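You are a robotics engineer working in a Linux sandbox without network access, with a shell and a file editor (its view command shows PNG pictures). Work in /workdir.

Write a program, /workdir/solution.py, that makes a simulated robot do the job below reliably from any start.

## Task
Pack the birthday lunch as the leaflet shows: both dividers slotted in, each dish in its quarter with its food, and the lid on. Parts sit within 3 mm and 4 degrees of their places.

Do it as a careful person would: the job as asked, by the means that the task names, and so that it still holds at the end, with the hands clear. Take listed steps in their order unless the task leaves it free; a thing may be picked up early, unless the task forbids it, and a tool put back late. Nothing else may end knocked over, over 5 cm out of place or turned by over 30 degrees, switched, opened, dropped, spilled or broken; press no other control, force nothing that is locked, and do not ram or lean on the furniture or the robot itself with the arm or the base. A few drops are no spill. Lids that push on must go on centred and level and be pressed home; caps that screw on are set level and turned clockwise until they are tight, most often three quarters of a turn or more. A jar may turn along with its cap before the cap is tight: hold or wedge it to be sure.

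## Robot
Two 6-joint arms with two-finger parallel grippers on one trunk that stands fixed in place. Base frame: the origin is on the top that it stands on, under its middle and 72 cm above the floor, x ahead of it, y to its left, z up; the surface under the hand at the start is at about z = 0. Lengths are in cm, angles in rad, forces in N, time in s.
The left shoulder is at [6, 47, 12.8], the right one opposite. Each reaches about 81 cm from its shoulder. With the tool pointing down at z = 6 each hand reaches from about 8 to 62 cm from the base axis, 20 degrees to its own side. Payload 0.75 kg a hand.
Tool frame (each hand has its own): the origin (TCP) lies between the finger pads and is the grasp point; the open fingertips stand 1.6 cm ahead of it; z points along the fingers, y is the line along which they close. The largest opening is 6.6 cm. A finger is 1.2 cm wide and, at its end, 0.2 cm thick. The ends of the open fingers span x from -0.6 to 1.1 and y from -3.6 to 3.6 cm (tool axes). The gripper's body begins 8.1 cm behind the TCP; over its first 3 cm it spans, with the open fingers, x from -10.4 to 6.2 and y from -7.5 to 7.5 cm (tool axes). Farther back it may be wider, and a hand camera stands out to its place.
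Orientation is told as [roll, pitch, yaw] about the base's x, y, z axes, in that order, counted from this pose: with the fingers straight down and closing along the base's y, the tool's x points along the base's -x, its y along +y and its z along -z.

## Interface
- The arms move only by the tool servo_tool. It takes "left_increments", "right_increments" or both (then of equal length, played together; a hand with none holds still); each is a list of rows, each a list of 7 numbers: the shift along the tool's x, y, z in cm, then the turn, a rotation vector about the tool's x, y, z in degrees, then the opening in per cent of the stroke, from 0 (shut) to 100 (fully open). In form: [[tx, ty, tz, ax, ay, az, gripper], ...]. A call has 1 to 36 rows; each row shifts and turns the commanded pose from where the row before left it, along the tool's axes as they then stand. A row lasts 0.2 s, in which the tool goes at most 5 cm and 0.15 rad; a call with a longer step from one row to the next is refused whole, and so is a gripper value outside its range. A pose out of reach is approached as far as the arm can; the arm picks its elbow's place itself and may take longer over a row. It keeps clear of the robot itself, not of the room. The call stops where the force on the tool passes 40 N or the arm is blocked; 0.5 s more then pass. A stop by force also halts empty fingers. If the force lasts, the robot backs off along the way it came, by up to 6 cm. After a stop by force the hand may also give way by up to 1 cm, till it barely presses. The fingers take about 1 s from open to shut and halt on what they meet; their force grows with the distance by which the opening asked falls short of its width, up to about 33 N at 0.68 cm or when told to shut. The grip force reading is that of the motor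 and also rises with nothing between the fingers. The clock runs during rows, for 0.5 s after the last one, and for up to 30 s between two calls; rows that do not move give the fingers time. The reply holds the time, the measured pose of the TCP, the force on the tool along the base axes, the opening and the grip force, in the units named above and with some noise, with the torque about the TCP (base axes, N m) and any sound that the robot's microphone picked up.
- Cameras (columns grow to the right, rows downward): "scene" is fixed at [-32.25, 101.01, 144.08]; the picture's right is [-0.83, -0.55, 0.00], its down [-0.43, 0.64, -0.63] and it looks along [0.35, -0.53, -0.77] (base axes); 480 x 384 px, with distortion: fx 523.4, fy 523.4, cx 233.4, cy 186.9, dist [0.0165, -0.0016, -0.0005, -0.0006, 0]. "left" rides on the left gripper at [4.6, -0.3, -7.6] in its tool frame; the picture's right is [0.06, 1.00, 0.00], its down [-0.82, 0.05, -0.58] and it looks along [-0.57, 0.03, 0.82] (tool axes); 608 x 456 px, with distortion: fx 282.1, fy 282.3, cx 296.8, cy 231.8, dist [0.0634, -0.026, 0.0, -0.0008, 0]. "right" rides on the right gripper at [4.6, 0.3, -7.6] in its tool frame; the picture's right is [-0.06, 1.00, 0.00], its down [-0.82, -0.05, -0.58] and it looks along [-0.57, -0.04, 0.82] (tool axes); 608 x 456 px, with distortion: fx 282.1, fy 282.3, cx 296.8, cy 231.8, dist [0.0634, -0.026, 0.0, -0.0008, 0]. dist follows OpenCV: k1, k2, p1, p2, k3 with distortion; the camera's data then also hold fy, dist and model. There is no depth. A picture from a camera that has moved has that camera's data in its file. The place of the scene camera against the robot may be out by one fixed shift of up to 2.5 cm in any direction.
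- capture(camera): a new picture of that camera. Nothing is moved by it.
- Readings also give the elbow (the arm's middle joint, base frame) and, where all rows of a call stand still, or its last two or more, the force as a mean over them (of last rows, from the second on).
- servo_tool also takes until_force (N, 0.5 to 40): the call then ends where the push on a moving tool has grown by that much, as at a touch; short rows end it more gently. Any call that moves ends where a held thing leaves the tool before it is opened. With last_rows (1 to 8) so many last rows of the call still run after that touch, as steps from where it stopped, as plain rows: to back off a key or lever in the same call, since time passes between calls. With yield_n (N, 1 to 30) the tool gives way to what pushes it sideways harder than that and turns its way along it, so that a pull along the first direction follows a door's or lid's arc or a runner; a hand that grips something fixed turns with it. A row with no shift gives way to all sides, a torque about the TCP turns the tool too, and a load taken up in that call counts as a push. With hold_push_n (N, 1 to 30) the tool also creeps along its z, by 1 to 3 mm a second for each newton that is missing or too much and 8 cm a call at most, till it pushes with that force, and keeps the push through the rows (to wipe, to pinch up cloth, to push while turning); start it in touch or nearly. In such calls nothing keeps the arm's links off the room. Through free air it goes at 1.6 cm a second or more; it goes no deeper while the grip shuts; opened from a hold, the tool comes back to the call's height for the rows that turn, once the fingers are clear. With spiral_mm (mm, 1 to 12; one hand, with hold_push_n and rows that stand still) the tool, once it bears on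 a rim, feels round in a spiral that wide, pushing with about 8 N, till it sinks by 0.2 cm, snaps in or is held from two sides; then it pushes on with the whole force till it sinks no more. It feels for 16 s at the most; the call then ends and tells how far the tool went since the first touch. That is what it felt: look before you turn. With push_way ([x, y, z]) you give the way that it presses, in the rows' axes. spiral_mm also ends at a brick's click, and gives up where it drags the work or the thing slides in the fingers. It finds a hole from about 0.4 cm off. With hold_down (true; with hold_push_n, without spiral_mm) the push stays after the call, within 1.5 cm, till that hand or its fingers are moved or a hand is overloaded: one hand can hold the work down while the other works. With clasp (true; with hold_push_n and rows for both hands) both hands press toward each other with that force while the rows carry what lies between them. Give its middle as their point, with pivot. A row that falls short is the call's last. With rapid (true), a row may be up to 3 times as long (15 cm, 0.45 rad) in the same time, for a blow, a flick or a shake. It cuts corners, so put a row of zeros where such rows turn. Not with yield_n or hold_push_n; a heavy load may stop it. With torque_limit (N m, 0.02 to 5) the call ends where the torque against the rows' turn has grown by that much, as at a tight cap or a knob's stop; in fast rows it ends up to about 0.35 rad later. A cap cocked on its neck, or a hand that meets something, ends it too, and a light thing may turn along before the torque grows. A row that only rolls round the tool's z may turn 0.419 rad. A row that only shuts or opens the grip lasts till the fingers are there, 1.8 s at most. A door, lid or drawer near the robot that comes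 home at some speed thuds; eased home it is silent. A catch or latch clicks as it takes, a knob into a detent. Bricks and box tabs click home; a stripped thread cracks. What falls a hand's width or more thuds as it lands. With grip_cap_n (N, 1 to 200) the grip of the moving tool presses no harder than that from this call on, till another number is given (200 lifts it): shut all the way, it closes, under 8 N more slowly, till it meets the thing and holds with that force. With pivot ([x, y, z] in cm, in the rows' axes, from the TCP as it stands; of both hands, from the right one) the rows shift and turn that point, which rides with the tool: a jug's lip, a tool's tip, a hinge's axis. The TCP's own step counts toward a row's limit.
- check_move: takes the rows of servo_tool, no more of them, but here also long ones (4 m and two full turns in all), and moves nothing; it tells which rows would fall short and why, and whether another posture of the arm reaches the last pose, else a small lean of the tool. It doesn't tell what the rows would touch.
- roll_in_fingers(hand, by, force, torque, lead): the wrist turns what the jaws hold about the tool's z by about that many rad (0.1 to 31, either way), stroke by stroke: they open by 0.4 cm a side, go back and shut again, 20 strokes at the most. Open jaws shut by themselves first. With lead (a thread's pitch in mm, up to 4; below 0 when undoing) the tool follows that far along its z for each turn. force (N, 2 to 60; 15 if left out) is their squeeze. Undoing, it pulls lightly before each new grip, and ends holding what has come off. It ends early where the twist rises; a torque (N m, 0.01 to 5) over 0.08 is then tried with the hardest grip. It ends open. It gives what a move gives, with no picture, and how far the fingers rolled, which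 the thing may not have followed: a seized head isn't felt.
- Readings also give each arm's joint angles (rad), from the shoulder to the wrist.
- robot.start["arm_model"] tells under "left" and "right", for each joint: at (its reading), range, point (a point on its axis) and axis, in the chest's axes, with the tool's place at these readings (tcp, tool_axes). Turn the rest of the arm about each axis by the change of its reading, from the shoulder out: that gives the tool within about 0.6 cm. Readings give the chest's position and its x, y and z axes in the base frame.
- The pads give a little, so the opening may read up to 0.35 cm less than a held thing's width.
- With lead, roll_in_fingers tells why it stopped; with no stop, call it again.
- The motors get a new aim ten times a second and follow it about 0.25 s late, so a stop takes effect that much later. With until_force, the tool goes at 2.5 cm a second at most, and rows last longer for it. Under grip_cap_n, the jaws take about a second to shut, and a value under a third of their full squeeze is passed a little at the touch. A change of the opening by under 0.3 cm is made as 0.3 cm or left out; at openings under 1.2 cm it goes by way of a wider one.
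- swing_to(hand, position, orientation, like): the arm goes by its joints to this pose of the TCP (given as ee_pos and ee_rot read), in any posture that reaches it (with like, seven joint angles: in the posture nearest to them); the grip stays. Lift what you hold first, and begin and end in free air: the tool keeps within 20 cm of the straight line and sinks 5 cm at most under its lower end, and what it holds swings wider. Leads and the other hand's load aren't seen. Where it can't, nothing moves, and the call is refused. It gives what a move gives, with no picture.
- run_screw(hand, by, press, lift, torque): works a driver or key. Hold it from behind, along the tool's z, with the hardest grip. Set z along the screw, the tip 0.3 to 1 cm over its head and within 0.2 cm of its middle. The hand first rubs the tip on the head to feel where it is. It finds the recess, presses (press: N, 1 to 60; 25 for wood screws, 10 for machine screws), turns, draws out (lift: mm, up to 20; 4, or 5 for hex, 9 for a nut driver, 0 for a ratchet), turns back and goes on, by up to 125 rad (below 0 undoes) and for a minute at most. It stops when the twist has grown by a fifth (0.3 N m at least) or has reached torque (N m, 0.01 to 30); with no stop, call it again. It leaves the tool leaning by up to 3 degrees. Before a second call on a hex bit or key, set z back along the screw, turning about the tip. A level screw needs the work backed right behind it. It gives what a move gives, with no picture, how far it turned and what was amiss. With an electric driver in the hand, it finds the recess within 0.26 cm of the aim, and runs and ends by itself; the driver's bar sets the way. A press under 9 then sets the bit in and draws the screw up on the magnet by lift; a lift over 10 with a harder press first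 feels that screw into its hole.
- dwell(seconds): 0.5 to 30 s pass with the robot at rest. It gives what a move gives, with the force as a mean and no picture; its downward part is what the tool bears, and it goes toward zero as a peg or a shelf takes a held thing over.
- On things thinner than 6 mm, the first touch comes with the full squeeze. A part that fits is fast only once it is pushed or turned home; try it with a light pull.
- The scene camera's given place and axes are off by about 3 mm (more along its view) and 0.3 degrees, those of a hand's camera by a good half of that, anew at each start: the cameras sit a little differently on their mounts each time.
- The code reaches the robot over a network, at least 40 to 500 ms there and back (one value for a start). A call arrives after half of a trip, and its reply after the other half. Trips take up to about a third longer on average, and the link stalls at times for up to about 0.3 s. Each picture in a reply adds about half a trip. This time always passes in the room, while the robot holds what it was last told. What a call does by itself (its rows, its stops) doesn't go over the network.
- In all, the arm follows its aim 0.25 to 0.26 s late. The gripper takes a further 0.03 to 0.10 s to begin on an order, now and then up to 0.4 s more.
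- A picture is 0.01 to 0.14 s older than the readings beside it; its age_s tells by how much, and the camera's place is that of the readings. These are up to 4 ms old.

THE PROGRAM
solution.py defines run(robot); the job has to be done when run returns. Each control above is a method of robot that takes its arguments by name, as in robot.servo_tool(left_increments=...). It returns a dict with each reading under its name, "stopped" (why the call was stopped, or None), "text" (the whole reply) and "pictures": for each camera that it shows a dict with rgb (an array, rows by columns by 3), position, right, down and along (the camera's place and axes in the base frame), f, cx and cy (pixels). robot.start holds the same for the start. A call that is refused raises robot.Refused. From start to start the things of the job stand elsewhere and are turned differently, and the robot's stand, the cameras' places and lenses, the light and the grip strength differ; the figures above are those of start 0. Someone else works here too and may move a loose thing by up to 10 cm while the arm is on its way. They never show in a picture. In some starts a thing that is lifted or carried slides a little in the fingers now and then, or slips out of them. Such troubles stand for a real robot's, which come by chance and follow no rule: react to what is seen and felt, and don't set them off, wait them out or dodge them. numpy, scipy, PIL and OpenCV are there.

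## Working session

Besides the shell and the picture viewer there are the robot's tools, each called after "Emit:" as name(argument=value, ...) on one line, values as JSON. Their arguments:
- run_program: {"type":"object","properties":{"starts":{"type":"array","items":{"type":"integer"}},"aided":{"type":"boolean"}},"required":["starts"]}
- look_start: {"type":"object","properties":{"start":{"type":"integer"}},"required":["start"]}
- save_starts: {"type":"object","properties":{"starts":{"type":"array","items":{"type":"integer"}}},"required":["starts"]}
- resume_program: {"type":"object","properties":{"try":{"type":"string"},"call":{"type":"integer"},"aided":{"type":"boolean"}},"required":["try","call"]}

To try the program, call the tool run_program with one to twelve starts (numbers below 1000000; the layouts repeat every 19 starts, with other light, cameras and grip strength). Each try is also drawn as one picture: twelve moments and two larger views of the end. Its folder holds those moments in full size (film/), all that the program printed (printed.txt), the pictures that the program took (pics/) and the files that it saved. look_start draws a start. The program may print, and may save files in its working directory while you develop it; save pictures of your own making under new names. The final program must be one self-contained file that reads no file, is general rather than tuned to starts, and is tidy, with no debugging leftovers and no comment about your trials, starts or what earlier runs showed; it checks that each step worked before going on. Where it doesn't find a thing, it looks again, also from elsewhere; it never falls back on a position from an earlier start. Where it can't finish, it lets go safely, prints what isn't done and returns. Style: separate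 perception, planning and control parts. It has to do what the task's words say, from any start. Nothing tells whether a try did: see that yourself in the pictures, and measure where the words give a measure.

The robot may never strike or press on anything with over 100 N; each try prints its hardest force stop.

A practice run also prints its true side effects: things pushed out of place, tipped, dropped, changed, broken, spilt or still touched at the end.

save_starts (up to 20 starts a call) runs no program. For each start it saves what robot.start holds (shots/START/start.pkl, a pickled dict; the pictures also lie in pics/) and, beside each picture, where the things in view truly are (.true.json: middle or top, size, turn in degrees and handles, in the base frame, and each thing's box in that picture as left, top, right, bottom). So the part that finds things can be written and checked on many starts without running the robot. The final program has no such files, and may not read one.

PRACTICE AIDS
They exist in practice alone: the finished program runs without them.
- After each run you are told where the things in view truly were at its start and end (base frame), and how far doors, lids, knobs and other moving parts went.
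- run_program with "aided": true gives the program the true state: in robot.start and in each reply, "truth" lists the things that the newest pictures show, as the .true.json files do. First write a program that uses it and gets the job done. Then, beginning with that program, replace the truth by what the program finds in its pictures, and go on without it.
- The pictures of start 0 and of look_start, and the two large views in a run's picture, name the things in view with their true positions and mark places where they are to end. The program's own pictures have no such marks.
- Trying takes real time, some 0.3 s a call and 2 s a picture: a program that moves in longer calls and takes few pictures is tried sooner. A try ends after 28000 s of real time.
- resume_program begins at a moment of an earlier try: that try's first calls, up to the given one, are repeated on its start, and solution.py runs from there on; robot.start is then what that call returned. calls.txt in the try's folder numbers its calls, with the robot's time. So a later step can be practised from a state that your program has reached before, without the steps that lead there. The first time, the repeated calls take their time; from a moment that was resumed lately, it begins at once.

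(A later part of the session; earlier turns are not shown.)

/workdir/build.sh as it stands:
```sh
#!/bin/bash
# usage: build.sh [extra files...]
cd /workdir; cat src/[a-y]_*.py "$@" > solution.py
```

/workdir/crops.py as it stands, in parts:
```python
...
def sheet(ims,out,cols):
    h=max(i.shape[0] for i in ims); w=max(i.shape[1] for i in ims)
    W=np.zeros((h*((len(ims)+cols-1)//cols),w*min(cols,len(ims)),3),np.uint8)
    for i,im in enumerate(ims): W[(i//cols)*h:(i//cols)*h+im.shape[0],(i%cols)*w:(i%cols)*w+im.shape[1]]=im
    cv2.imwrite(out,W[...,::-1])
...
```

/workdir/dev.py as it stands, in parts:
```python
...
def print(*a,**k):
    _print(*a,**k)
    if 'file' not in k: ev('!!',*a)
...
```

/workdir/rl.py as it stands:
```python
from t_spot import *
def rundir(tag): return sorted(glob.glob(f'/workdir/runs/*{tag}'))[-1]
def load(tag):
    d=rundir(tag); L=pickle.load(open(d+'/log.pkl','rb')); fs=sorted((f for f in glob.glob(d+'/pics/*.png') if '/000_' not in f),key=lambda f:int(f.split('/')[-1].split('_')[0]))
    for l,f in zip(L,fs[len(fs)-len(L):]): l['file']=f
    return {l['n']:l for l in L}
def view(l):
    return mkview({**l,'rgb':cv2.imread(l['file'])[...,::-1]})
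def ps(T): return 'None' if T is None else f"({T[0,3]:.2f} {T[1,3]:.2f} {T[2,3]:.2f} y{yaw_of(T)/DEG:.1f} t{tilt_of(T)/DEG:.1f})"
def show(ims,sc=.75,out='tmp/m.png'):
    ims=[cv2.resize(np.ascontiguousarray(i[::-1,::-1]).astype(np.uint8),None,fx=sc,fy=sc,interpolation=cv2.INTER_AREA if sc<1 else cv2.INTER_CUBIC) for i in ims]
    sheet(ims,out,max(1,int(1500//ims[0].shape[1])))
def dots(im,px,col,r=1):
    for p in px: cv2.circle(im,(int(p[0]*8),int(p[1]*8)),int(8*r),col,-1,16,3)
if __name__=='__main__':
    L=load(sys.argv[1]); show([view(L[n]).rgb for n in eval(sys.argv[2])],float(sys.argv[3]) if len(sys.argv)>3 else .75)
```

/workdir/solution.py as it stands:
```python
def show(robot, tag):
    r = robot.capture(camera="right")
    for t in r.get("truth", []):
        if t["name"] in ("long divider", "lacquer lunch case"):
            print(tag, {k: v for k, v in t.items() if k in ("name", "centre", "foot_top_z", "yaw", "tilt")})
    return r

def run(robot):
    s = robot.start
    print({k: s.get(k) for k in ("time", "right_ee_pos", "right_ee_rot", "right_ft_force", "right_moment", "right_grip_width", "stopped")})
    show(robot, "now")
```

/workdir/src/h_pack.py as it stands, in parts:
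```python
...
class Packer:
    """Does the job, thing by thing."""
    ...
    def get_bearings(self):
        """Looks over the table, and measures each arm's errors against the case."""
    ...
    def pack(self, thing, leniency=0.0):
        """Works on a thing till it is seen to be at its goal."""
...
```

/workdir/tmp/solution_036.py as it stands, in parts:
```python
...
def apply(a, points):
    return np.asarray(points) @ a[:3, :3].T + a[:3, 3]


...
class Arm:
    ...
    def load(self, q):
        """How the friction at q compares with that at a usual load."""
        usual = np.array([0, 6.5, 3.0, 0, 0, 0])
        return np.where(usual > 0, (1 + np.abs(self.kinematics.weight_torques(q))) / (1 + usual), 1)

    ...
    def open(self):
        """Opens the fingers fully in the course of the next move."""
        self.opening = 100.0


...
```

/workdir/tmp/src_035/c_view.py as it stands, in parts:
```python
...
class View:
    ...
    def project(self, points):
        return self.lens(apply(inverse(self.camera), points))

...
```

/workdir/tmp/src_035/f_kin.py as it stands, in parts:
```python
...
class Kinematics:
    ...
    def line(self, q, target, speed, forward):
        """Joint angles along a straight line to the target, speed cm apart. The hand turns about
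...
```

```bash
cd /workdir && for f in runs/0[123]*_start*/events.txt; do awk -v f=$f '/locate|seated/{cur=$3" "$4} /inhand/ && (cur ~ /divider/) {print f, cur, $0}' $f; done | grep -v "t0) \|t1) " | cut -c6-200 | head -70
```

```text
011_start19/events.txt long divider 51   inhand 0.64 [ 0.01  0.   -0.    0.09  0.   -0.01] true(27.3 -3.6 6.1 y-88.0 t3) (27.43 -3.47 6.58 y-87.0 t3.6)
012_start19/events.txt long divider 60   inhand 0.55 [-0.11  0.01 -0.01  0.16 -0.07  0.02] true(27.3 -3.5 5.9 y-88.0 t4) (27.34 -3.22 6.68 y-87.6 t3.5)
012_start19/events.txt short divider 97   inhand 0.88 [-0.03 -0.   -0.01  0.16 -0.03 -0.05] true(27.0 -3.8 5.9 y2.0 t4) (26.95 -3.66 6.70 y2.6 t4.6)
014_start19/events.txt long divider 58   inhand 0.61 [-0.02  0.01 -0.    0.27 -0.03  0.02] true(27.3 -3.8 6.0 y-88.0 t4) (27.40 -3.30 6.71 y-87.6 t3.5)
014_start19/events.txt short divider 104   inhand 0.88 [-0.01 -0.   -0.    0.07 -0.    0.05] true(27.4 -3.8 6.4 y1.0 t4) (27.21 -3.59 7.11 y1.9 t4.3)
014_start19/events.txt short divider 121   inhand 0.29 [-0.    0.04  0.01  0.15  0.03  0.05] true(27.3 -3.7 6.1 y2.0 t10) (27.23 -3.60 8.07 y2.5 t1.5)
014_start19/events.txt short divider 154   inhand 0.88 [-0.    0.   -0.   -0.05 -0.   -0.  ] true(27.4 -3.8 6.0 y2.0 t4) (27.23 -3.64 6.77 y2.3 t4.2)
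014_start24/events.txt long divider 60   inhand 0.20 [ 0.05 -0.25  0.   -0.49  0.    5.51] true(28.0 -4.0 5.3 y-90.0 t4) (28.38 -4.95 6.65 y-95.7 t3.4)
014_start24/events.txt long divider 77   inhand 0.30 [ 0.   -0.01  0.   -0.14 -0.01  0.25] true(27.8 -4.1 5.7 y-90.0 t13) (27.97 -5.36 8.19 y-90.3 t0.6)
014_start24/events.txt long divider 127   inhand 0.35 [-0.03  0.01 -0.    0.21 -0.02  0.17] true(28.0 -4.7 5.9 y-90.0 t4) (28.14 -4.77 6.77 y-89.9 t3.8)
014_start24/events.txt long divider 169   inhand 0.23 [ 0.08  0.07  0.   -0.42 -0.    5.63] true(27.9 -4.8 5.5 y-90.0 t3) (28.04 -5.05 6.66 y-95.6 t3.8)
014_start24/events.txt short divider 226   inhand 0.82 [ 0.   -0.   -0.01 -0.01 -0.01  0.04] true(28.0 -5.2 5.9 y0.0 t4) (28.23 -5.43 6.63 y0.2 t4.4)
014_start24/events.txt short divider 268   inhand 0.61 [-0.17  0.   -0.   -0.04 -0.04 -0.05] true(27.7 -5.5 5.5 y0.0 t4) (27.70 -5.57 6.64 y0.3 t4.6)
014_start24/events.txt short divider 298   inhand 0.40 [ 0.   -0.02 -0.   -0.17  0.02 -0.06] true(28.1 -5.2 6.5 y0.0 t6) (28.27 -5.21 7.42 y0.7 t2.8)
022_start10/events.txt long divider 53   inhand firm [0. 0. 0. 0. 0. 0.] true(27.3 -7.0 6.1 y-91.0 t4) (26.81 -7.08 6.91 y-91.3 t3.7)
022_start10/events.txt short divider 105   inhand firm [0. 0. 0. 0. 0. 0.] true(27.6 -7.4 6.1 y-1.0 t4) (27.47 -7.69 6.69 y-1.0 t4.3)
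022_start4/events.txt long divider 53   inhand firm [0. 0. 0. 0. 0. 0.] true(27.3 -5.8 6.2 y-93.0 t3) (26.60 -6.26 6.80 y-93.8 t3.4)
022_start4/events.txt short divider 88   inhand firm [0. 0. 0. 0. 0. 0.] true(27.5 -6.4 6.1 y-3.0 t4) (26.97 -6.91 6.83 y-4.0 t4.2)
022_start5/events.txt long divider 53   inhand firm [0. 0. 0. 0. 0. 0.] true(28.0 -4.8 6.3 y-90.0 t3) (28.10 -4.88 6.84 y-90.0 t3.2)
022_start5/events.txt short divider 85   inhand firm [0. 0. 0. 0. 0. 0.] true(28.3 -5.0 6.0 y0.0 t4) (28.66 -5.23 6.72 y-0.0 t4.2)
022_start6/events.txt long divider 54   inhand firm [0. 0. 0. 0. 0. 0.] true(26.8 -16.2 5.9 y85.0 t3) (26.39 -15.79 6.70 y83.9 t3.8)
022_start6/events.txt short divider 88   inhand firm [0. 0. 0. 0. 0. 0.] true(27.1 -16.6 6.0 y-5.0 t4) (27.16 -16.44 6.84 y-5.1 t4.1)
022_start7/events.txt long divider 53   inhand firm [0. 0. 0. 0. 0. 0.] true(26.9 -8.1 6.1 y-89.0 t2) (27.40 -8.73 6.65 y-90.6 t3.3)
022_start7/events.txt short divider 97   inhand firm [0. 0. 0. 0. 0. 0.] true(27.4 -8.6 6.0 y1.0 t5) (28.21 -9.35 6.77 y0.1 t4.4)
022_start8/events.txt long divider 53   inhand SLID [ 0.01  0.03  0.11  0.06 -5.7  -0.24] true(31.8 8.7 8.9 y-90.0 t5) (31.82 8.89 10.01 y-89.2 t6.1)
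022_start8/events.txt long divider 55   inhand firm [0. 0. 0. 0. 0. 0.] true(31.8 8.8 9.0 y-90.0 t5) (31.82 8.91 10.03 y-89.1 t6.1)
022_start8/events.txt long divider 78   inhand firm [0. 0. 0. 0. 0. 0.] true(28.1 20.9 6.4 y-90.0 t3) (28.15 20.97 7.27 y-89.4 t0.2)
022_start8/events.txt short divider 128   inhand firm [0. 0. 0. 0. 0. 0.] true(27.9 15.0 6.0 y0.0 t4) (28.02 15.04 6.72 y0.3 t4.4)
022_start9/events.txt long divider 52   inhand firm [0. 0. 0. 0. 0. 0.] true(27.9 -4.8 6.1 y90.0 t4) (28.01 -4.97 6.96 y-90.0 t3.5)
022_start9/events.txt short divider 91   inhand firm [0. 0. 0. 0. 0. 0.] true(28.3 -5.2 6.1 y180.0 t4) (28.49 -5.34 6.74 y-0.0 t4.2)
023_start10/events.txt long divider 52   inhand firm [0. 0. 0. 0. 0. 0.] true(27.3 -7.2 6.1 y-91.0 t4) (26.76 -7.18 6.87 y-91.2 t3.6)
023_start10/events.txt short divider 103   inhand firm [0. 0. 0. 0. 0. 0.] true(27.5 -7.5 6.3 y-1.0 t4) (27.31 -7.73 6.85 y-0.6 t4.2)
023_start11/events.txt long divider 82   inhand firm [0. 0. 0. 0. 0. 0.] true(27.6 3.9 5.9 y89.0 t4) (27.86 3.89 6.71 y88.9 t3.5)
023_start11/events.txt short divider 116   inhand firm [0. 0. 0. 0. 0. 0.] true(27.4 4.5 6.2 y179.0 t4) (27.69 4.59 6.83 y179.4 t4.3)
023_start12/events.txt long divider 54   inhand firm [0. 0. 0. 0. 0. 0.] true(28.1 -4.7 6.1 y-90.0 t4) (28.16 -4.50 6.90 y-90.2 t4.0)
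023_start12/events.txt short divider 85   inhand firm [0. 0. 0. 0. 0. 0.] true(28.3 -5.2 6.1 y0.0 t4) (28.67 -5.23 6.74 y-0.5 t4.5)
023_start13/events.txt long divider 96   inhand firm [0. 0. 0. 0. 0. 0.] true(27.0 -18.4 6.1 y93.0 t3) (26.89 -18.22 6.67 y-88.0 t3.2)
023_start13/events.txt long divider 105   inhand firm [0. 0. 0. 0. 0. 0.] true(27.1 -18.9 7.1 y93.0 t4) (27.21 -18.81 7.82 y-87.8 t0.2)
023_start13/events.txt long divider 134   inhand firm [0. 0. 0. 0. 0. 0.] true(27.1 -18.5 6.2 y93.0 t4) (27.14 -18.46 6.74 y92.5 t3.6)
023_start13/events.txt short divider 168   inhand firm [0. 0. 0. 0. 0. 0.] true(26.7 -18.9 5.9 y-176.0 t4) (26.75 -19.00 6.70 y3.4 t4.3)
023_start5/events.txt long divider 53   inhand firm [0. 0. 0. 0. 0. 0.] true(28.0 -4.9 6.0 y-90.0 t3) (28.19 -4.76 6.68 y-89.8 t3.5)
023_start5/events.txt short divider 83   inhand firm [0. 0. 0. 0. 0. 0.] true(33.9 -5.3 9.1 y0.0 t6) (34.25 -5.46 10.40 y0.1 t0.1)
023_start5/events.txt short divider 86   inhand firm [0. 0. 0. 0. 0. 0.] true(28.1 -5.3 4.7 y0.0 t11) (28.60 -5.51 6.66 y-0.1 t4.0)
023_start5/events.txt short divider 98   inhand firm [0. 0. 0. 0. 0. 0.] true(27.8 -5.3 7.2 y1.0 t5) (28.09 -5.46 8.23 y0.7 t0.3)
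023_start5/events.txt short divider 131   inhand firm [0. 0. 0. 0. 0. 0.] true(28.0 -5.6 5.9 y0.0 t4) (28.40 -5.77 6.75 y-0.4 t4.4)
023_start9/events.txt long divider 52   inhand firm [0. 0. 0. 0. 0. 0.] true(18.4 -6.8 6.0 y90.0 t4) (18.52 -6.86 6.82 y-90.1 t3.6)
023_start9/events.txt short divider 86   inhand firm [0. 0. 0. 0. 0. 0.] true(18.7 -7.4 6.1 y180.0 t4) (18.93 -7.60 6.81 y-0.1 t4.3)
024_start38/events.txt long divider 51   inhand firm [0. 0. 0. 0. 0. 0.] true(27.3 -3.3 6.1 y-88.0 t3) (27.07 -3.12 6.83 y-87.9 t3.4)
024_start38/events.txt short divider 83   inhand firm [0. 0. 0. 0. 0. 0.] true(27.3 -3.9 5.9 y2.0 t4) (27.59 -3.90 6.65 y2.3 t4.2)
024_start39/events.txt long divider 50   inhand firm [0. 0. 0. 0. 0. 0.] true(28.3 -35.0 6.1 y2.0 t5) (28.52 -35.03 7.09 y2.0 t0.2)
024_start39/events.txt long divider 52   inhand firm [0. 0. 0. 0. 0. 0.] true(26.5 -26.5 6.1 y85.0 t4) (26.61 -26.35 7.13 y85.4 t0.2)
024_start39/events.txt long divider 55   inhand firm [0. 0. 0. 0. 0. 0.] true(26.6 -18.1 5.1 y85.0 t7) (26.63 -17.92 6.71 y85.2 t3.1)
024_start39/events.txt short divider 89   inhand firm [0. 0. 0. 0. 0. 0.] true(27.0 -18.5 5.9 y-5.0 t4) (27.16 -18.43 6.75 y-4.9 t4.4)
024_start40/events.txt long divider 48   inhand firm [0. 0. 0. 0. 0. 0.] true(27.0 -12.1 6.3 y-93.0 t3) (26.73 -12.26 7.19 y-92.0 t0.3)
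024_start40/events.txt long divider 59   inhand firm [0. 0. 0. 0. 0. 0.] true(27.0 -6.2 6.9 y-92.0 t5) (26.64 -6.52 8.27 y-92.3 t0.6)
024_start40/events.txt long divider 93   inhand firm [0. 0. 0. 0. 0. 0.] true(26.8 -6.0 6.1 y-93.0 t4) (26.45 -5.94 6.78 y-92.8 t3.5)
024_start40/events.txt short divider 130   inhand firm [0. 0. 0. 0. 0. 0.] true(26.5 -6.4 6.0 y-3.0 t4) (25.98 -6.62 6.73 y-2.5 t4.4)
024_start41/events.txt long divider 52   inhand firm [0. 0. 0. 0. 0. 0.] true(26.9 -0.8 6.0 y-94.0 t3) (27.03 -0.61 6.61 y-94.5 t3.3)
024_start41/events.txt short divider 88   inhand firm [0. 0. 0. 0. 0. 0.] true(27.2 -1.1 6.1 y-4.0 t4) (27.38 -1.39 6.79 y-4.7 t4.3)
024_start42/events.txt long divider 52   inhand firm [0. 0. 0. 0. 0. 0.] true(27.2 -5.9 6.0 y-94.0 t3) (26.51 -6.23 6.75 y-94.5 t3.6)
024_start42/events.txt short divider 87   inhand firm [0. 0. 0. 0. 0. 0.] true(27.6 -6.2 6.1 y-3.0 t4) (27.05 -6.67 6.80 y-4.3 t4.2)
024_start44/events.txt long divider 54   inhand firm [0. 0. 0. 0. 0. 0.] true(26.7 -16.5 7.0 y85.0 t3) (26.36 -15.95 6.99 y84.3 t3.6)
024_start44/events.txt long divider 88   inhand firm [0. 0. 0. 0. 0. 0.] true(26.8 -16.3 6.4 y85.0 t4) (26.68 -16.12 6.99 y84.6 t3.6)
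024_start44/events.txt short divider 119   inhand firm [0. 0. 0. 0. 0. 0.] true(27.1 -16.7 6.1 y-5.0 t4) (27.08 -16.63 6.87 y-5.6 t4.3)
024_start45/events.txt long divider 53   inhand firm [0. 0. 0. 0. 0. 0.] true(26.9 -8.2 6.2 y-89.0 t3) (27.32 -8.70 6.78 y-90.0 t3.2)
024_start45/events.txt short divider 102   inhand firm [0. 0. 0. 0. 0. 0.] true(27.2 -8.6 6.3 y1.0 t4) (27.85 -9.32 6.90 y-0.1 t4.4)
024_start46/events.txt long divider 60   inhand firm [0. 0. 0. 0. 0. 0.] true(28.1 15.5 5.4 y-90.0 t5) (28.27 15.58 6.63 y-89.1 t3.8)
024_start46/events.txt short divider 99   inhand firm [0. 0. 0. 0. 0. 0.] true(27.9 14.9 6.2 y1.0 t4) (28.08 15.12 6.91 y0.4 t4.5)
024_start52/events.txt long divider 53   inhand firm [0. 0. 0. 0. 0. 0.] true(28.1 -4.7 6.0 y-90.0 t3) (27.60 -4.74 6.64 y-90.6 t3.2)
024_start52/events.txt short divider 84   inhand firm [0. 0. 0. 0. 0. 0.] true(28.4 -5.1 6.1 y0.0 t4) (28.09 -5.18 6.67 y-0.7 t4.1)
```

```bash
cd /workdir && cat > tmp/only_div.py <<'E'


def _work(self):
    self.get_bearings()
    global MOST_TRIES
    MOST_TRIES = 3
    for thing in self.world.things[:NDIV]:
        self.pack(thing)
Packer.work = _work
NDIV = 1
E
./build.sh dev.py tmp/only_div.py && ./py -c "import solution" && rm -f events.txt; cat t_spot.py | head -40
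```

```text
from crops import *
import glob,time
TH=leaflet_steps()
NAMES={'long divider':'long divider','short divider':'short divider','blue dish':'blue oblong dish','green dish':'green oblong dish','white dish':'white round dish','pink dish':'pink round dish','salmon':'grilled salmon piece','omelette':'omelette slice','pumpkin':'simmered pumpkin piece','rice':'moulded rice','lid':'lacquer lid'}
K={NAMES[t.name]:t.kind for t in TH}; K['lacquer lunch case']=CASE
if __name__=='__main__':
  from collections import defaultdict
  good=defaultdict(list); bad=defaultdict(list); t0=time.time(); nv=0
  for d in sorted(glob.glob('runs/009_*')):
    if d.endswith('22'): continue
    tr,L=pickle.load(open(d+'/log.pkl','rb'))
    for i,l in enumerate(L):
        if l['tag']!='survey': continue
        v=mkview(l); nv+=1
        for n,k in K.items():
            lev=0.8 if 'divider' in n else 0 if 'lac' in n else .6
            ts=[t for t in l['truth'] if t['name']==n] or [t for t in tr.values() if t['name']==n]
            for s,T in spot(k,v,lev,3):
                if s<.2: continue
                f=fit(k,[v],T,(1,1,.4,.03,.03,.3),(6,4,3,2,2))
                e=min(length(T[:2,3]-t['centre'][:2]) for t in ts); e2=min(length(f.place[:2,3]-t['centre'][:2]) for t in ts)
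                (good if min(e,e2)<1.5 else bad)[n].append((s,f.score,f.seen,e2,int(d[-2:]),i,*f.place[:2,3]))
  print('per view',(time.time()-t0)/nv)
  for n in K:
    g=np.array(good[n]); b=np.array(bad[n]).reshape(-1,8)
    print(n,len(g),'spot',np.percentile(g[:,0],[0,25,50]),'fit',np.percentile(g[:,1],[0,25,50]),'err',np.percentile(g[:,3],[50,90,100]),'| bad',len(b)); 
    for r in b[np.argsort(-b[:,0]*b[:,1])[:2]]: print('     ',r)
```

Emit:
run_program(starts=[162], aided=true)

```text
start 162: the program ran to its end; ended at 149 s after 70 calls; force stops 0; side effects: none; picture: runs/042_start162/film.png
truly, at the start (base frame, cm): lacquer lunch case middle [27.3, -7.3, 2.8], turned -91.0 degrees; long divider middle [29.1, -25.6, 2.8], turned 0.0 degrees; short divider middle [29.1, -30.0, 2.8], turned 0.0 degrees; blue oblong dish middle [44.5, 30.5, 1.8], turned -102.0 degrees; green oblong dish middle [42.0, 18.2, 1.8], turned -102.0 degrees; white round dish middle [35.8, 28.2, 2.2], turned -102.0 degrees; pink round dish middle [33.3, 15.9, 2.2], turned -102.0 degrees; grilled salmon piece middle [25.8, 34.8, 1.8], turned -102.0 degrees; omelette slice middle [22.5, 37.3, 2.0], turned -82.0 degrees; omelette slice middle [15.2, 23.6, 1.2], turned 66.0 degrees; simmered pumpkin piece middle [36.1, 40.2, 1.9], turned -129.0 degrees; moulded rice middle [29.0, 22.6, 2.4], turned -102.0 degrees; lacquer lid middle [30.5, -43.5, 1.5], turned 0.0 degrees; cypress serving board middle [33.4, 24.6, 0.4], turned -102.0 degrees; birthday lunch leaflet middle [57.2, -9.5, 13.3], turned -86.0 degrees; divider stand middle [29.1, -27.8, 1.0], turned 0.0 degrees
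truly, at the end (base frame, cm): lacquer lunch case middle [27.3, -7.4, 2.8], turned -91.0 degrees; long divider middle [27.3, -7.5, 2.6], turned -91.0 degrees; short divider middle [29.1, -30.1, 2.8], turned 0.0 degrees; blue oblong dish middle [44.5, 30.5, 1.8], turned -102.0 degrees; green oblong dish middle [42.0, 18.2, 1.8], turned -102.0 degrees; white round dish middle [35.8, 28.2, 2.2], turned -102.0 degrees; pink round dish middle [33.3, 15.9, 2.2], turned -102.0 degrees; grilled salmon piece middle [25.8, 34.8, 1.8], turned -102.0 degrees; omelette slice middle [22.5, 37.3, 2.0], turned -82.0 degrees; omelette slice middle [15.2, 23.6, 1.2], turned 66.0 degrees; simmered pumpkin piece middle [36.1, 40.2, 1.9], turned -129.0 degrees; moulded rice middle [29.0, 22.6, 2.4], turned -102.0 degrees; lacquer lid middle [30.5, -43.5, 1.5], turned 0.0 degrees; divider stand middle [29.1, -27.9, 1.0], turned 0.0 degrees; cypress serving board middle [33.4, 24.6, 0.4], turned -102.0 degrees
packed
calls 70 t 149.2
```

```bash
cd /workdir && cat runs/042_start162/events.txt | cut -c1-170; ls runs/042_start162/pics | grep png | tr '\n' ' '; cat > tmp/diag.py <<'E'
def run(robot):
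    s = robot.start
    print({k: s.get(k) for k in ("time", "right_ee_pos", "right_ee_rot", "right_ft_force", "right_moment", "right_grip_width", "stopped")})
    r = robot.capture(camera="right")
    for t in r.get("truth", []):
        if t["name"] in ("long divider", "lacquer lunch case"):
            print({k: v for k, v in t.items() if k in ("name", "centre", "foot_top_z", "yaw", "tilt")})
E
cp tmp/diag.py solution.py
```

```text
39 locate long divider r 0.74/0.97 (28.49 -25.85 0.80 y-1.0 t0.0) true(29.1 -25.6 0.8 y0.0 t0)
41   confirm 0.90/0.78 [-0.    0.01  0.   -0.14]
46   confirm 0.87/0.78 [-0.   -0.04  0.    0.01]
50   took r goal cost 0.5 pitch 0 w 0.37
51   inhand firm [0. 0. 0. 0. 0. 0.] true(29.1 -25.6 7.5 y-1.0 t1) (28.40 -25.87 7.49 y-1.5 t0.6)
53   inhand firm [0. 0. 0. 0. 0. 0.] true(27.2 -13.3 7.1 y-91.0 t0) (26.63 -13.58 7.13 y-91.7 t0.4)
56   inhand firm [0. 0. 0. 0. 0. 0.] true(27.3 -7.0 6.0 y-91.0 t4) (26.78 -7.19 6.80 y-91.0 t3.5)
58   steady True 1 [-0.02  0.04 -0.07  0.1   0.07 -0.15]
62   pressed (26.88 -7.67 0.67 y-91.1 t0.2) [-0.4, 0.8, -1.0] stopped in row 12 (right hand): the force on the tool changed by as much as was asked; the commanded pose no
65   leads r [-3  3  3 -1  0 -5] [ 0  2  2  2 -5  0]
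69 seated long divider r 0.81/0.97 (26.94 -7.57 0.44 y-91.2 t0.5) true(27.3 -7.5 0.6 y-91.0 t0)
69   home True [0.09 0.16 0.37 0.46] (0.02 -0.09 0.44 y-0.4 t0.5)
000_left.png 000_right.png 000_scene.png 006_left.png 008_left.png 011_left.png 016_right.png 018_right.png 021_right.png 023_right.png 026_right.png 028_right.png 033_left.png 038_left.png 043_left.png 048_right.png 051_right.png 054_right.png 060_right.png 066_right.png 069_right.png 072_right.png 086_right.png 088_right.png 
```

Emit:
resume_program(try="runs/036_start162", call=48, aided=true)

```text
start 162: the program ran to its end; ended at 104 s after 1 calls; force stops 0; side effects: shokado long is still touched; picture: runs/043_start162/film.png
truly, at the start (base frame, cm): lacquer lunch case middle [27.3, -7.3, 2.8], turned -91.0 degrees; long divider middle [29.1, -25.6, 2.8], turned 0.0 degrees; short divider middle [29.1, -30.0, 2.8], turned 0.0 degrees; blue oblong dish middle [44.5, 30.5, 1.8], turned -102.0 degrees; green oblong dish middle [42.0, 18.2, 1.8], turned -102.0 degrees; white round dish middle [35.8, 28.2, 2.2], turned -102.0 degrees; pink round dish middle [33.3, 15.9, 2.2], turned -102.0 degrees; grilled salmon piece middle [25.8, 34.8, 1.8], turned -102.0 degrees; omelette slice middle [22.5, 37.3, 2.0], turned -82.0 degrees; omelette slice middle [15.2, 23.6, 1.2], turned 66.0 degrees; simmered pumpkin piece middle [36.1, 40.2, 1.9], turned -129.0 degrees; moulded rice middle [29.0, 22.6, 2.4], turned -102.0 degrees; lacquer lid middle [30.5, -43.5, 1.5], turned 0.0 degrees; cypress serving board middle [33.4, 24.6, 0.4], turned -102.0 degrees; birthday lunch leaflet middle [57.2, -9.5, 13.3], turned -86.0 degrees; divider stand middle [29.1, -27.8, 1.0], turned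 0.0 degrees
truly, at the end (base frame, cm): lacquer lunch case middle [27.3, -7.3, 2.8], turned -91.0 degrees; long divider middle [29.1, -25.8, 9.4], turned -1.0 degrees; short divider middle [29.1, -30.1, 2.8], turned -1.0 degrees; blue oblong dish middle [44.5, 30.5, 1.8], turned -102.0 degrees; green oblong dish middle [42.0, 18.2, 1.8], turned -102.0 degrees; white round dish middle [35.8, 28.2, 2.2], turned -102.0 degrees; pink round dish middle [33.3, 15.9, 2.2], turned -102.0 degrees; grilled salmon piece middle [25.8, 34.8, 1.8], turned -102.0 degrees; omelette slice middle [22.5, 37.3, 2.0], turned -82.0 degrees; omelette slice middle [15.2, 23.6, 1.2], turned 66.0 degrees; simmered pumpkin piece middle [36.1, 40.2, 1.9], turned -129.0 degrees; moulded rice middle [29.0, 22.6, 2.4], turned -102.0 degrees; lacquer lid middle [30.5, -43.5, 1.5], turned 0.0 degrees; divider stand middle [29.1, -27.9, 1.0], turned -1.0 degrees; cypress serving board middle [33.4, 24.6, 0.4], turned -102.0 degrees; birthday lunch leaflet middle [57.2, -9.5, 13.3], turned -86.0 degrees
{'time': 103.8, 'right_ee_pos': [29.92, -25.64, 9.83], 'right_ee_rot': [-0.051, -0.019, 3.0], 'right_ft_force': [0.7, 0.5, -0.9], 'right_moment': [0.04, -0.02, -0.02], 'right_grip_width': 0.37, 'stopped': None}
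{'name': 'lacquer lunch case', 'centre': [27.3, -7.3, 2.8], 'yaw': -91.0, 'tilt': 0, 'foot_top_z': [0.0, 5.5]}
{'name': 'long divider', 'centre': [29.1, -25.8, 9.4], 'yaw': -1.0, 'tilt': 0, 'foot_top_z': [7.3, 11.4]}
```

```bash
cd /workdir && cp tmp/solution_036.py solution.py && cat crops.py | head -30; cat > tmp/divset.py <<'E'
from t_in import *
import pickle
out=[]
for d in sorted(glob.glob('runs/0[234]*_start*')):
    tag=d[5:]
    if int(tag[:3])<22 or not os.path.exists(d+'/log.pkl'): continue
    try: L=load(tag)
    except Exception as e: print(tag,e); continue
    for n,l in L.items():
        if l.get('load') and 'divider' in l['load'] and l.get('truth') and 'file' in l and 'tool' in l:
            t=[t for t in l['truth'] if t['name']==l['load']]
            if not t: continue
            t=t[0]; k=K[l['load']]; P=l['tool']@l['held']; z=apply(P,k.box)[:,2]
            out.append(dict(tag=tag,n=n,l={a:b for a,b in l.items() if a not in('things','truth')},dlow=t['foot_top_z'][0]-z.min(),dtop=t['foot_top_z'][1]-z.max()))
pickle.dump(out,open('tmp/divset.pkl','wb'))
D=np.array([(o['dlow'],o['dtop']) for o in out]); print(len(D),np.percentile(D,[1,5,50,95,99],axis=0))
for o in out:
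    if max(abs(o['dlow']),abs(o['dtop']))>0.55: print(o['tag'],o['n'],o['l']['load'],round(o['dlow'],2),round(o['dtop'],2))
E
sed -i '1a import os' tmp/divset.py; ./py tmp/divset.py
```

```text
import sys,pickle
for f in 'a_head b_job c_view d_calib e_fit e_world f_kin f_plan'.split(): exec(open(f'/workdir/src/{f}.py').read())
np.set_printoptions(precision=2,suppress=True,linewidth=200)
def mkview(l): return View(dict(rgb=l['rgb'],f=l['f'][0],fy=l['f'][1],cx=l['c'][0],cy=l['c'][1],dist=l['dist']),l.get('hand'),l.get('q'),l['tool'],l['mount'],l['width'])
def tpose(t): return flat_pose(t['centre'][0],t['centre'][1],t['foot_top_z'][0],t['yaw']*DEG)
def crop(v,p,r=3.0,size=300,img=None):
    c=v.project(np.array(p,float)); R=r*282/length(v.eye-p)*1.05; s=size/2/R
    M=np.array([[-s,0,size/2+s*c[0]],[0,-s,size/2+s*c[1]]])
    return cv2.warpAffine((v.rgb if img is None else img).astype(np.uint8),M,(size,size),flags=cv2.INTER_CUBIC),M
def sheet(ims,out,cols):
    h=max(i.shape[0] for i in ims); w=max(i.shape[1] for i in ims)
    W=np.zeros((h*((len(ims)+cols-1)//cols),w*min(cols,len(ims)),3),np.uint8)
    for i,im in enumerate(ims): W[(i//cols)*h:(i//cols)*h+im.shape[0],(i%cols)*w:(i%cols)*w+im.shape[1]]=im
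    cv2.imwrite(out,W[...,::-1])
if __name__=='__main__':
    tr,L=pickle.load(open(sys.argv[1],'rb')); ims=[]
    for i in eval(sys.argv[2]):
        l=L[i]; t=tr[l['tag']]; im,_=crop(mkview(l),t['centre'],max(t['size'])*.72); cv2.putText(im,str(i),(3,14),0,.5,(255,255,0)); ims.append(im)
    sheet(ims,'tmp/m.png',5)
452 [[-1.25 -0.31]
 [-0.49 -0.16]
 [-0.02 -0.02]
 [ 0.15  0.43]
 [ 0.57  0.82]]
022_start8 53 long divider -1.13 0.72
022_start8 78 long divider -0.86 0.4
022_start8 82 long divider 0.46 -0.85
023_start11 54 long divider 2.38 0.75
023_start13 105 long divider -0.71 0.96
023_start5 83 short divider -1.25 0.7
023_start5 86 short divider -1.34 0.72
023_start5 98 short divider -1.02 0.55
024_start39 50 long divider -0.96 0.77
024_start39 52 long divider -0.98 0.65
024_start39 55 long divider -0.99 0.71
024_start40 48 long divider -0.84 0.26
024_start40 51 long divider 0.2 -0.88
024_start40 59 long divider -1.24 0.51
024_start44 49 long divider 0.71 0.69
024_start44 51 long divider 0.69 0.81
024_start44 54 long divider 0.74 0.65
024_start44 62 long divider 0.72 0.8
027_start56 67 long divider -1.12 0.76
027_start68 50 long divider -1.39 1.08
027_start68 62 long divider -1.61 1.33
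030_start59 52 long divider -3.03 -0.16
033_start1 133 long divider -0.05 0.81
033_start1 135 long divider 0.15 0.82
033_start1 138 long divider 0.16 0.88
035_start134 56 long divider -0.92 0.48
035_start134 59 long divider -0.95 0.55
035_start139 92 short divider -0.63 0.13
035_start139 95 short divider -0.66 0.15
035_start151 100 short divider -0.75 0.13
```

```bash
cd /workdir && cat > tmp/divcrop.py <<'E'
from t_in import *
import pickle,copy
S=pickle.load(open('tmp/divset.pkl','rb'))
base=[o for o in S if o['tag'].startswith('042')][0]
for n,dl in (('064',0),('066',-6.5),('071',-5),('083',-4)):
    o=copy.deepcopy(base); o['l']['file']=f'runs/036_start162/pics/{n}_right.png'; o['tag']='036_start162'; o['n']=int(n); o['dlow']=dl; o['dtop']=0; S.append(o)
def bad(o): return max(abs(o['dlow']),abs(o['dtop']))>0.55
if __name__=='__main__':
  rng=np.random.default_rng(0)
  pick=[o for o in S if bad(o)]+[S[i] for i in rng.choice(len(S),31,replace=False) if not bad(S[i])]
  ims=[]
  for o in pick:
    l=o['l']; v=view(l); k=K[l['load']]; h=k.solids[0].half[0]
    ends=apply(l['held'],np.array([[h,0,4],[-h,0,4]])); e=ends[ends[:,0].argmin()]
    p=v.project(apply(v.tool,e)); im=v.rgb.astype(np.uint8).copy()
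    for s in (-1,1): cv2.line(im,(int(p[0]+s*12),int(p[1])),(int(p[0]+s*24),int(p[1])),(0,255,255),1)
    im=np.pad(im,((0,80),(0,0),(0,0)))[245:500,int(p[0])-34:int(p[0])+34].copy()
    cv2.putText(im,f"{o['dlow']:.1f}",(1,230),0,.4,(255,255,0)); cv2.putText(im,f"{o['dtop']:.1f}",(36,230),0,.4,(255,255,0)); cv2.putText(im,o['tag'][1:3]+'/'+o['tag'][9:]+'/'+str(o['n']),(0,248),0,.33,(255,255,0))
    ims.append(im)
  sheet(ims,'tmp/m.png',21)
E
./py tmp/divcrop.py
```

```text
(no output)
```

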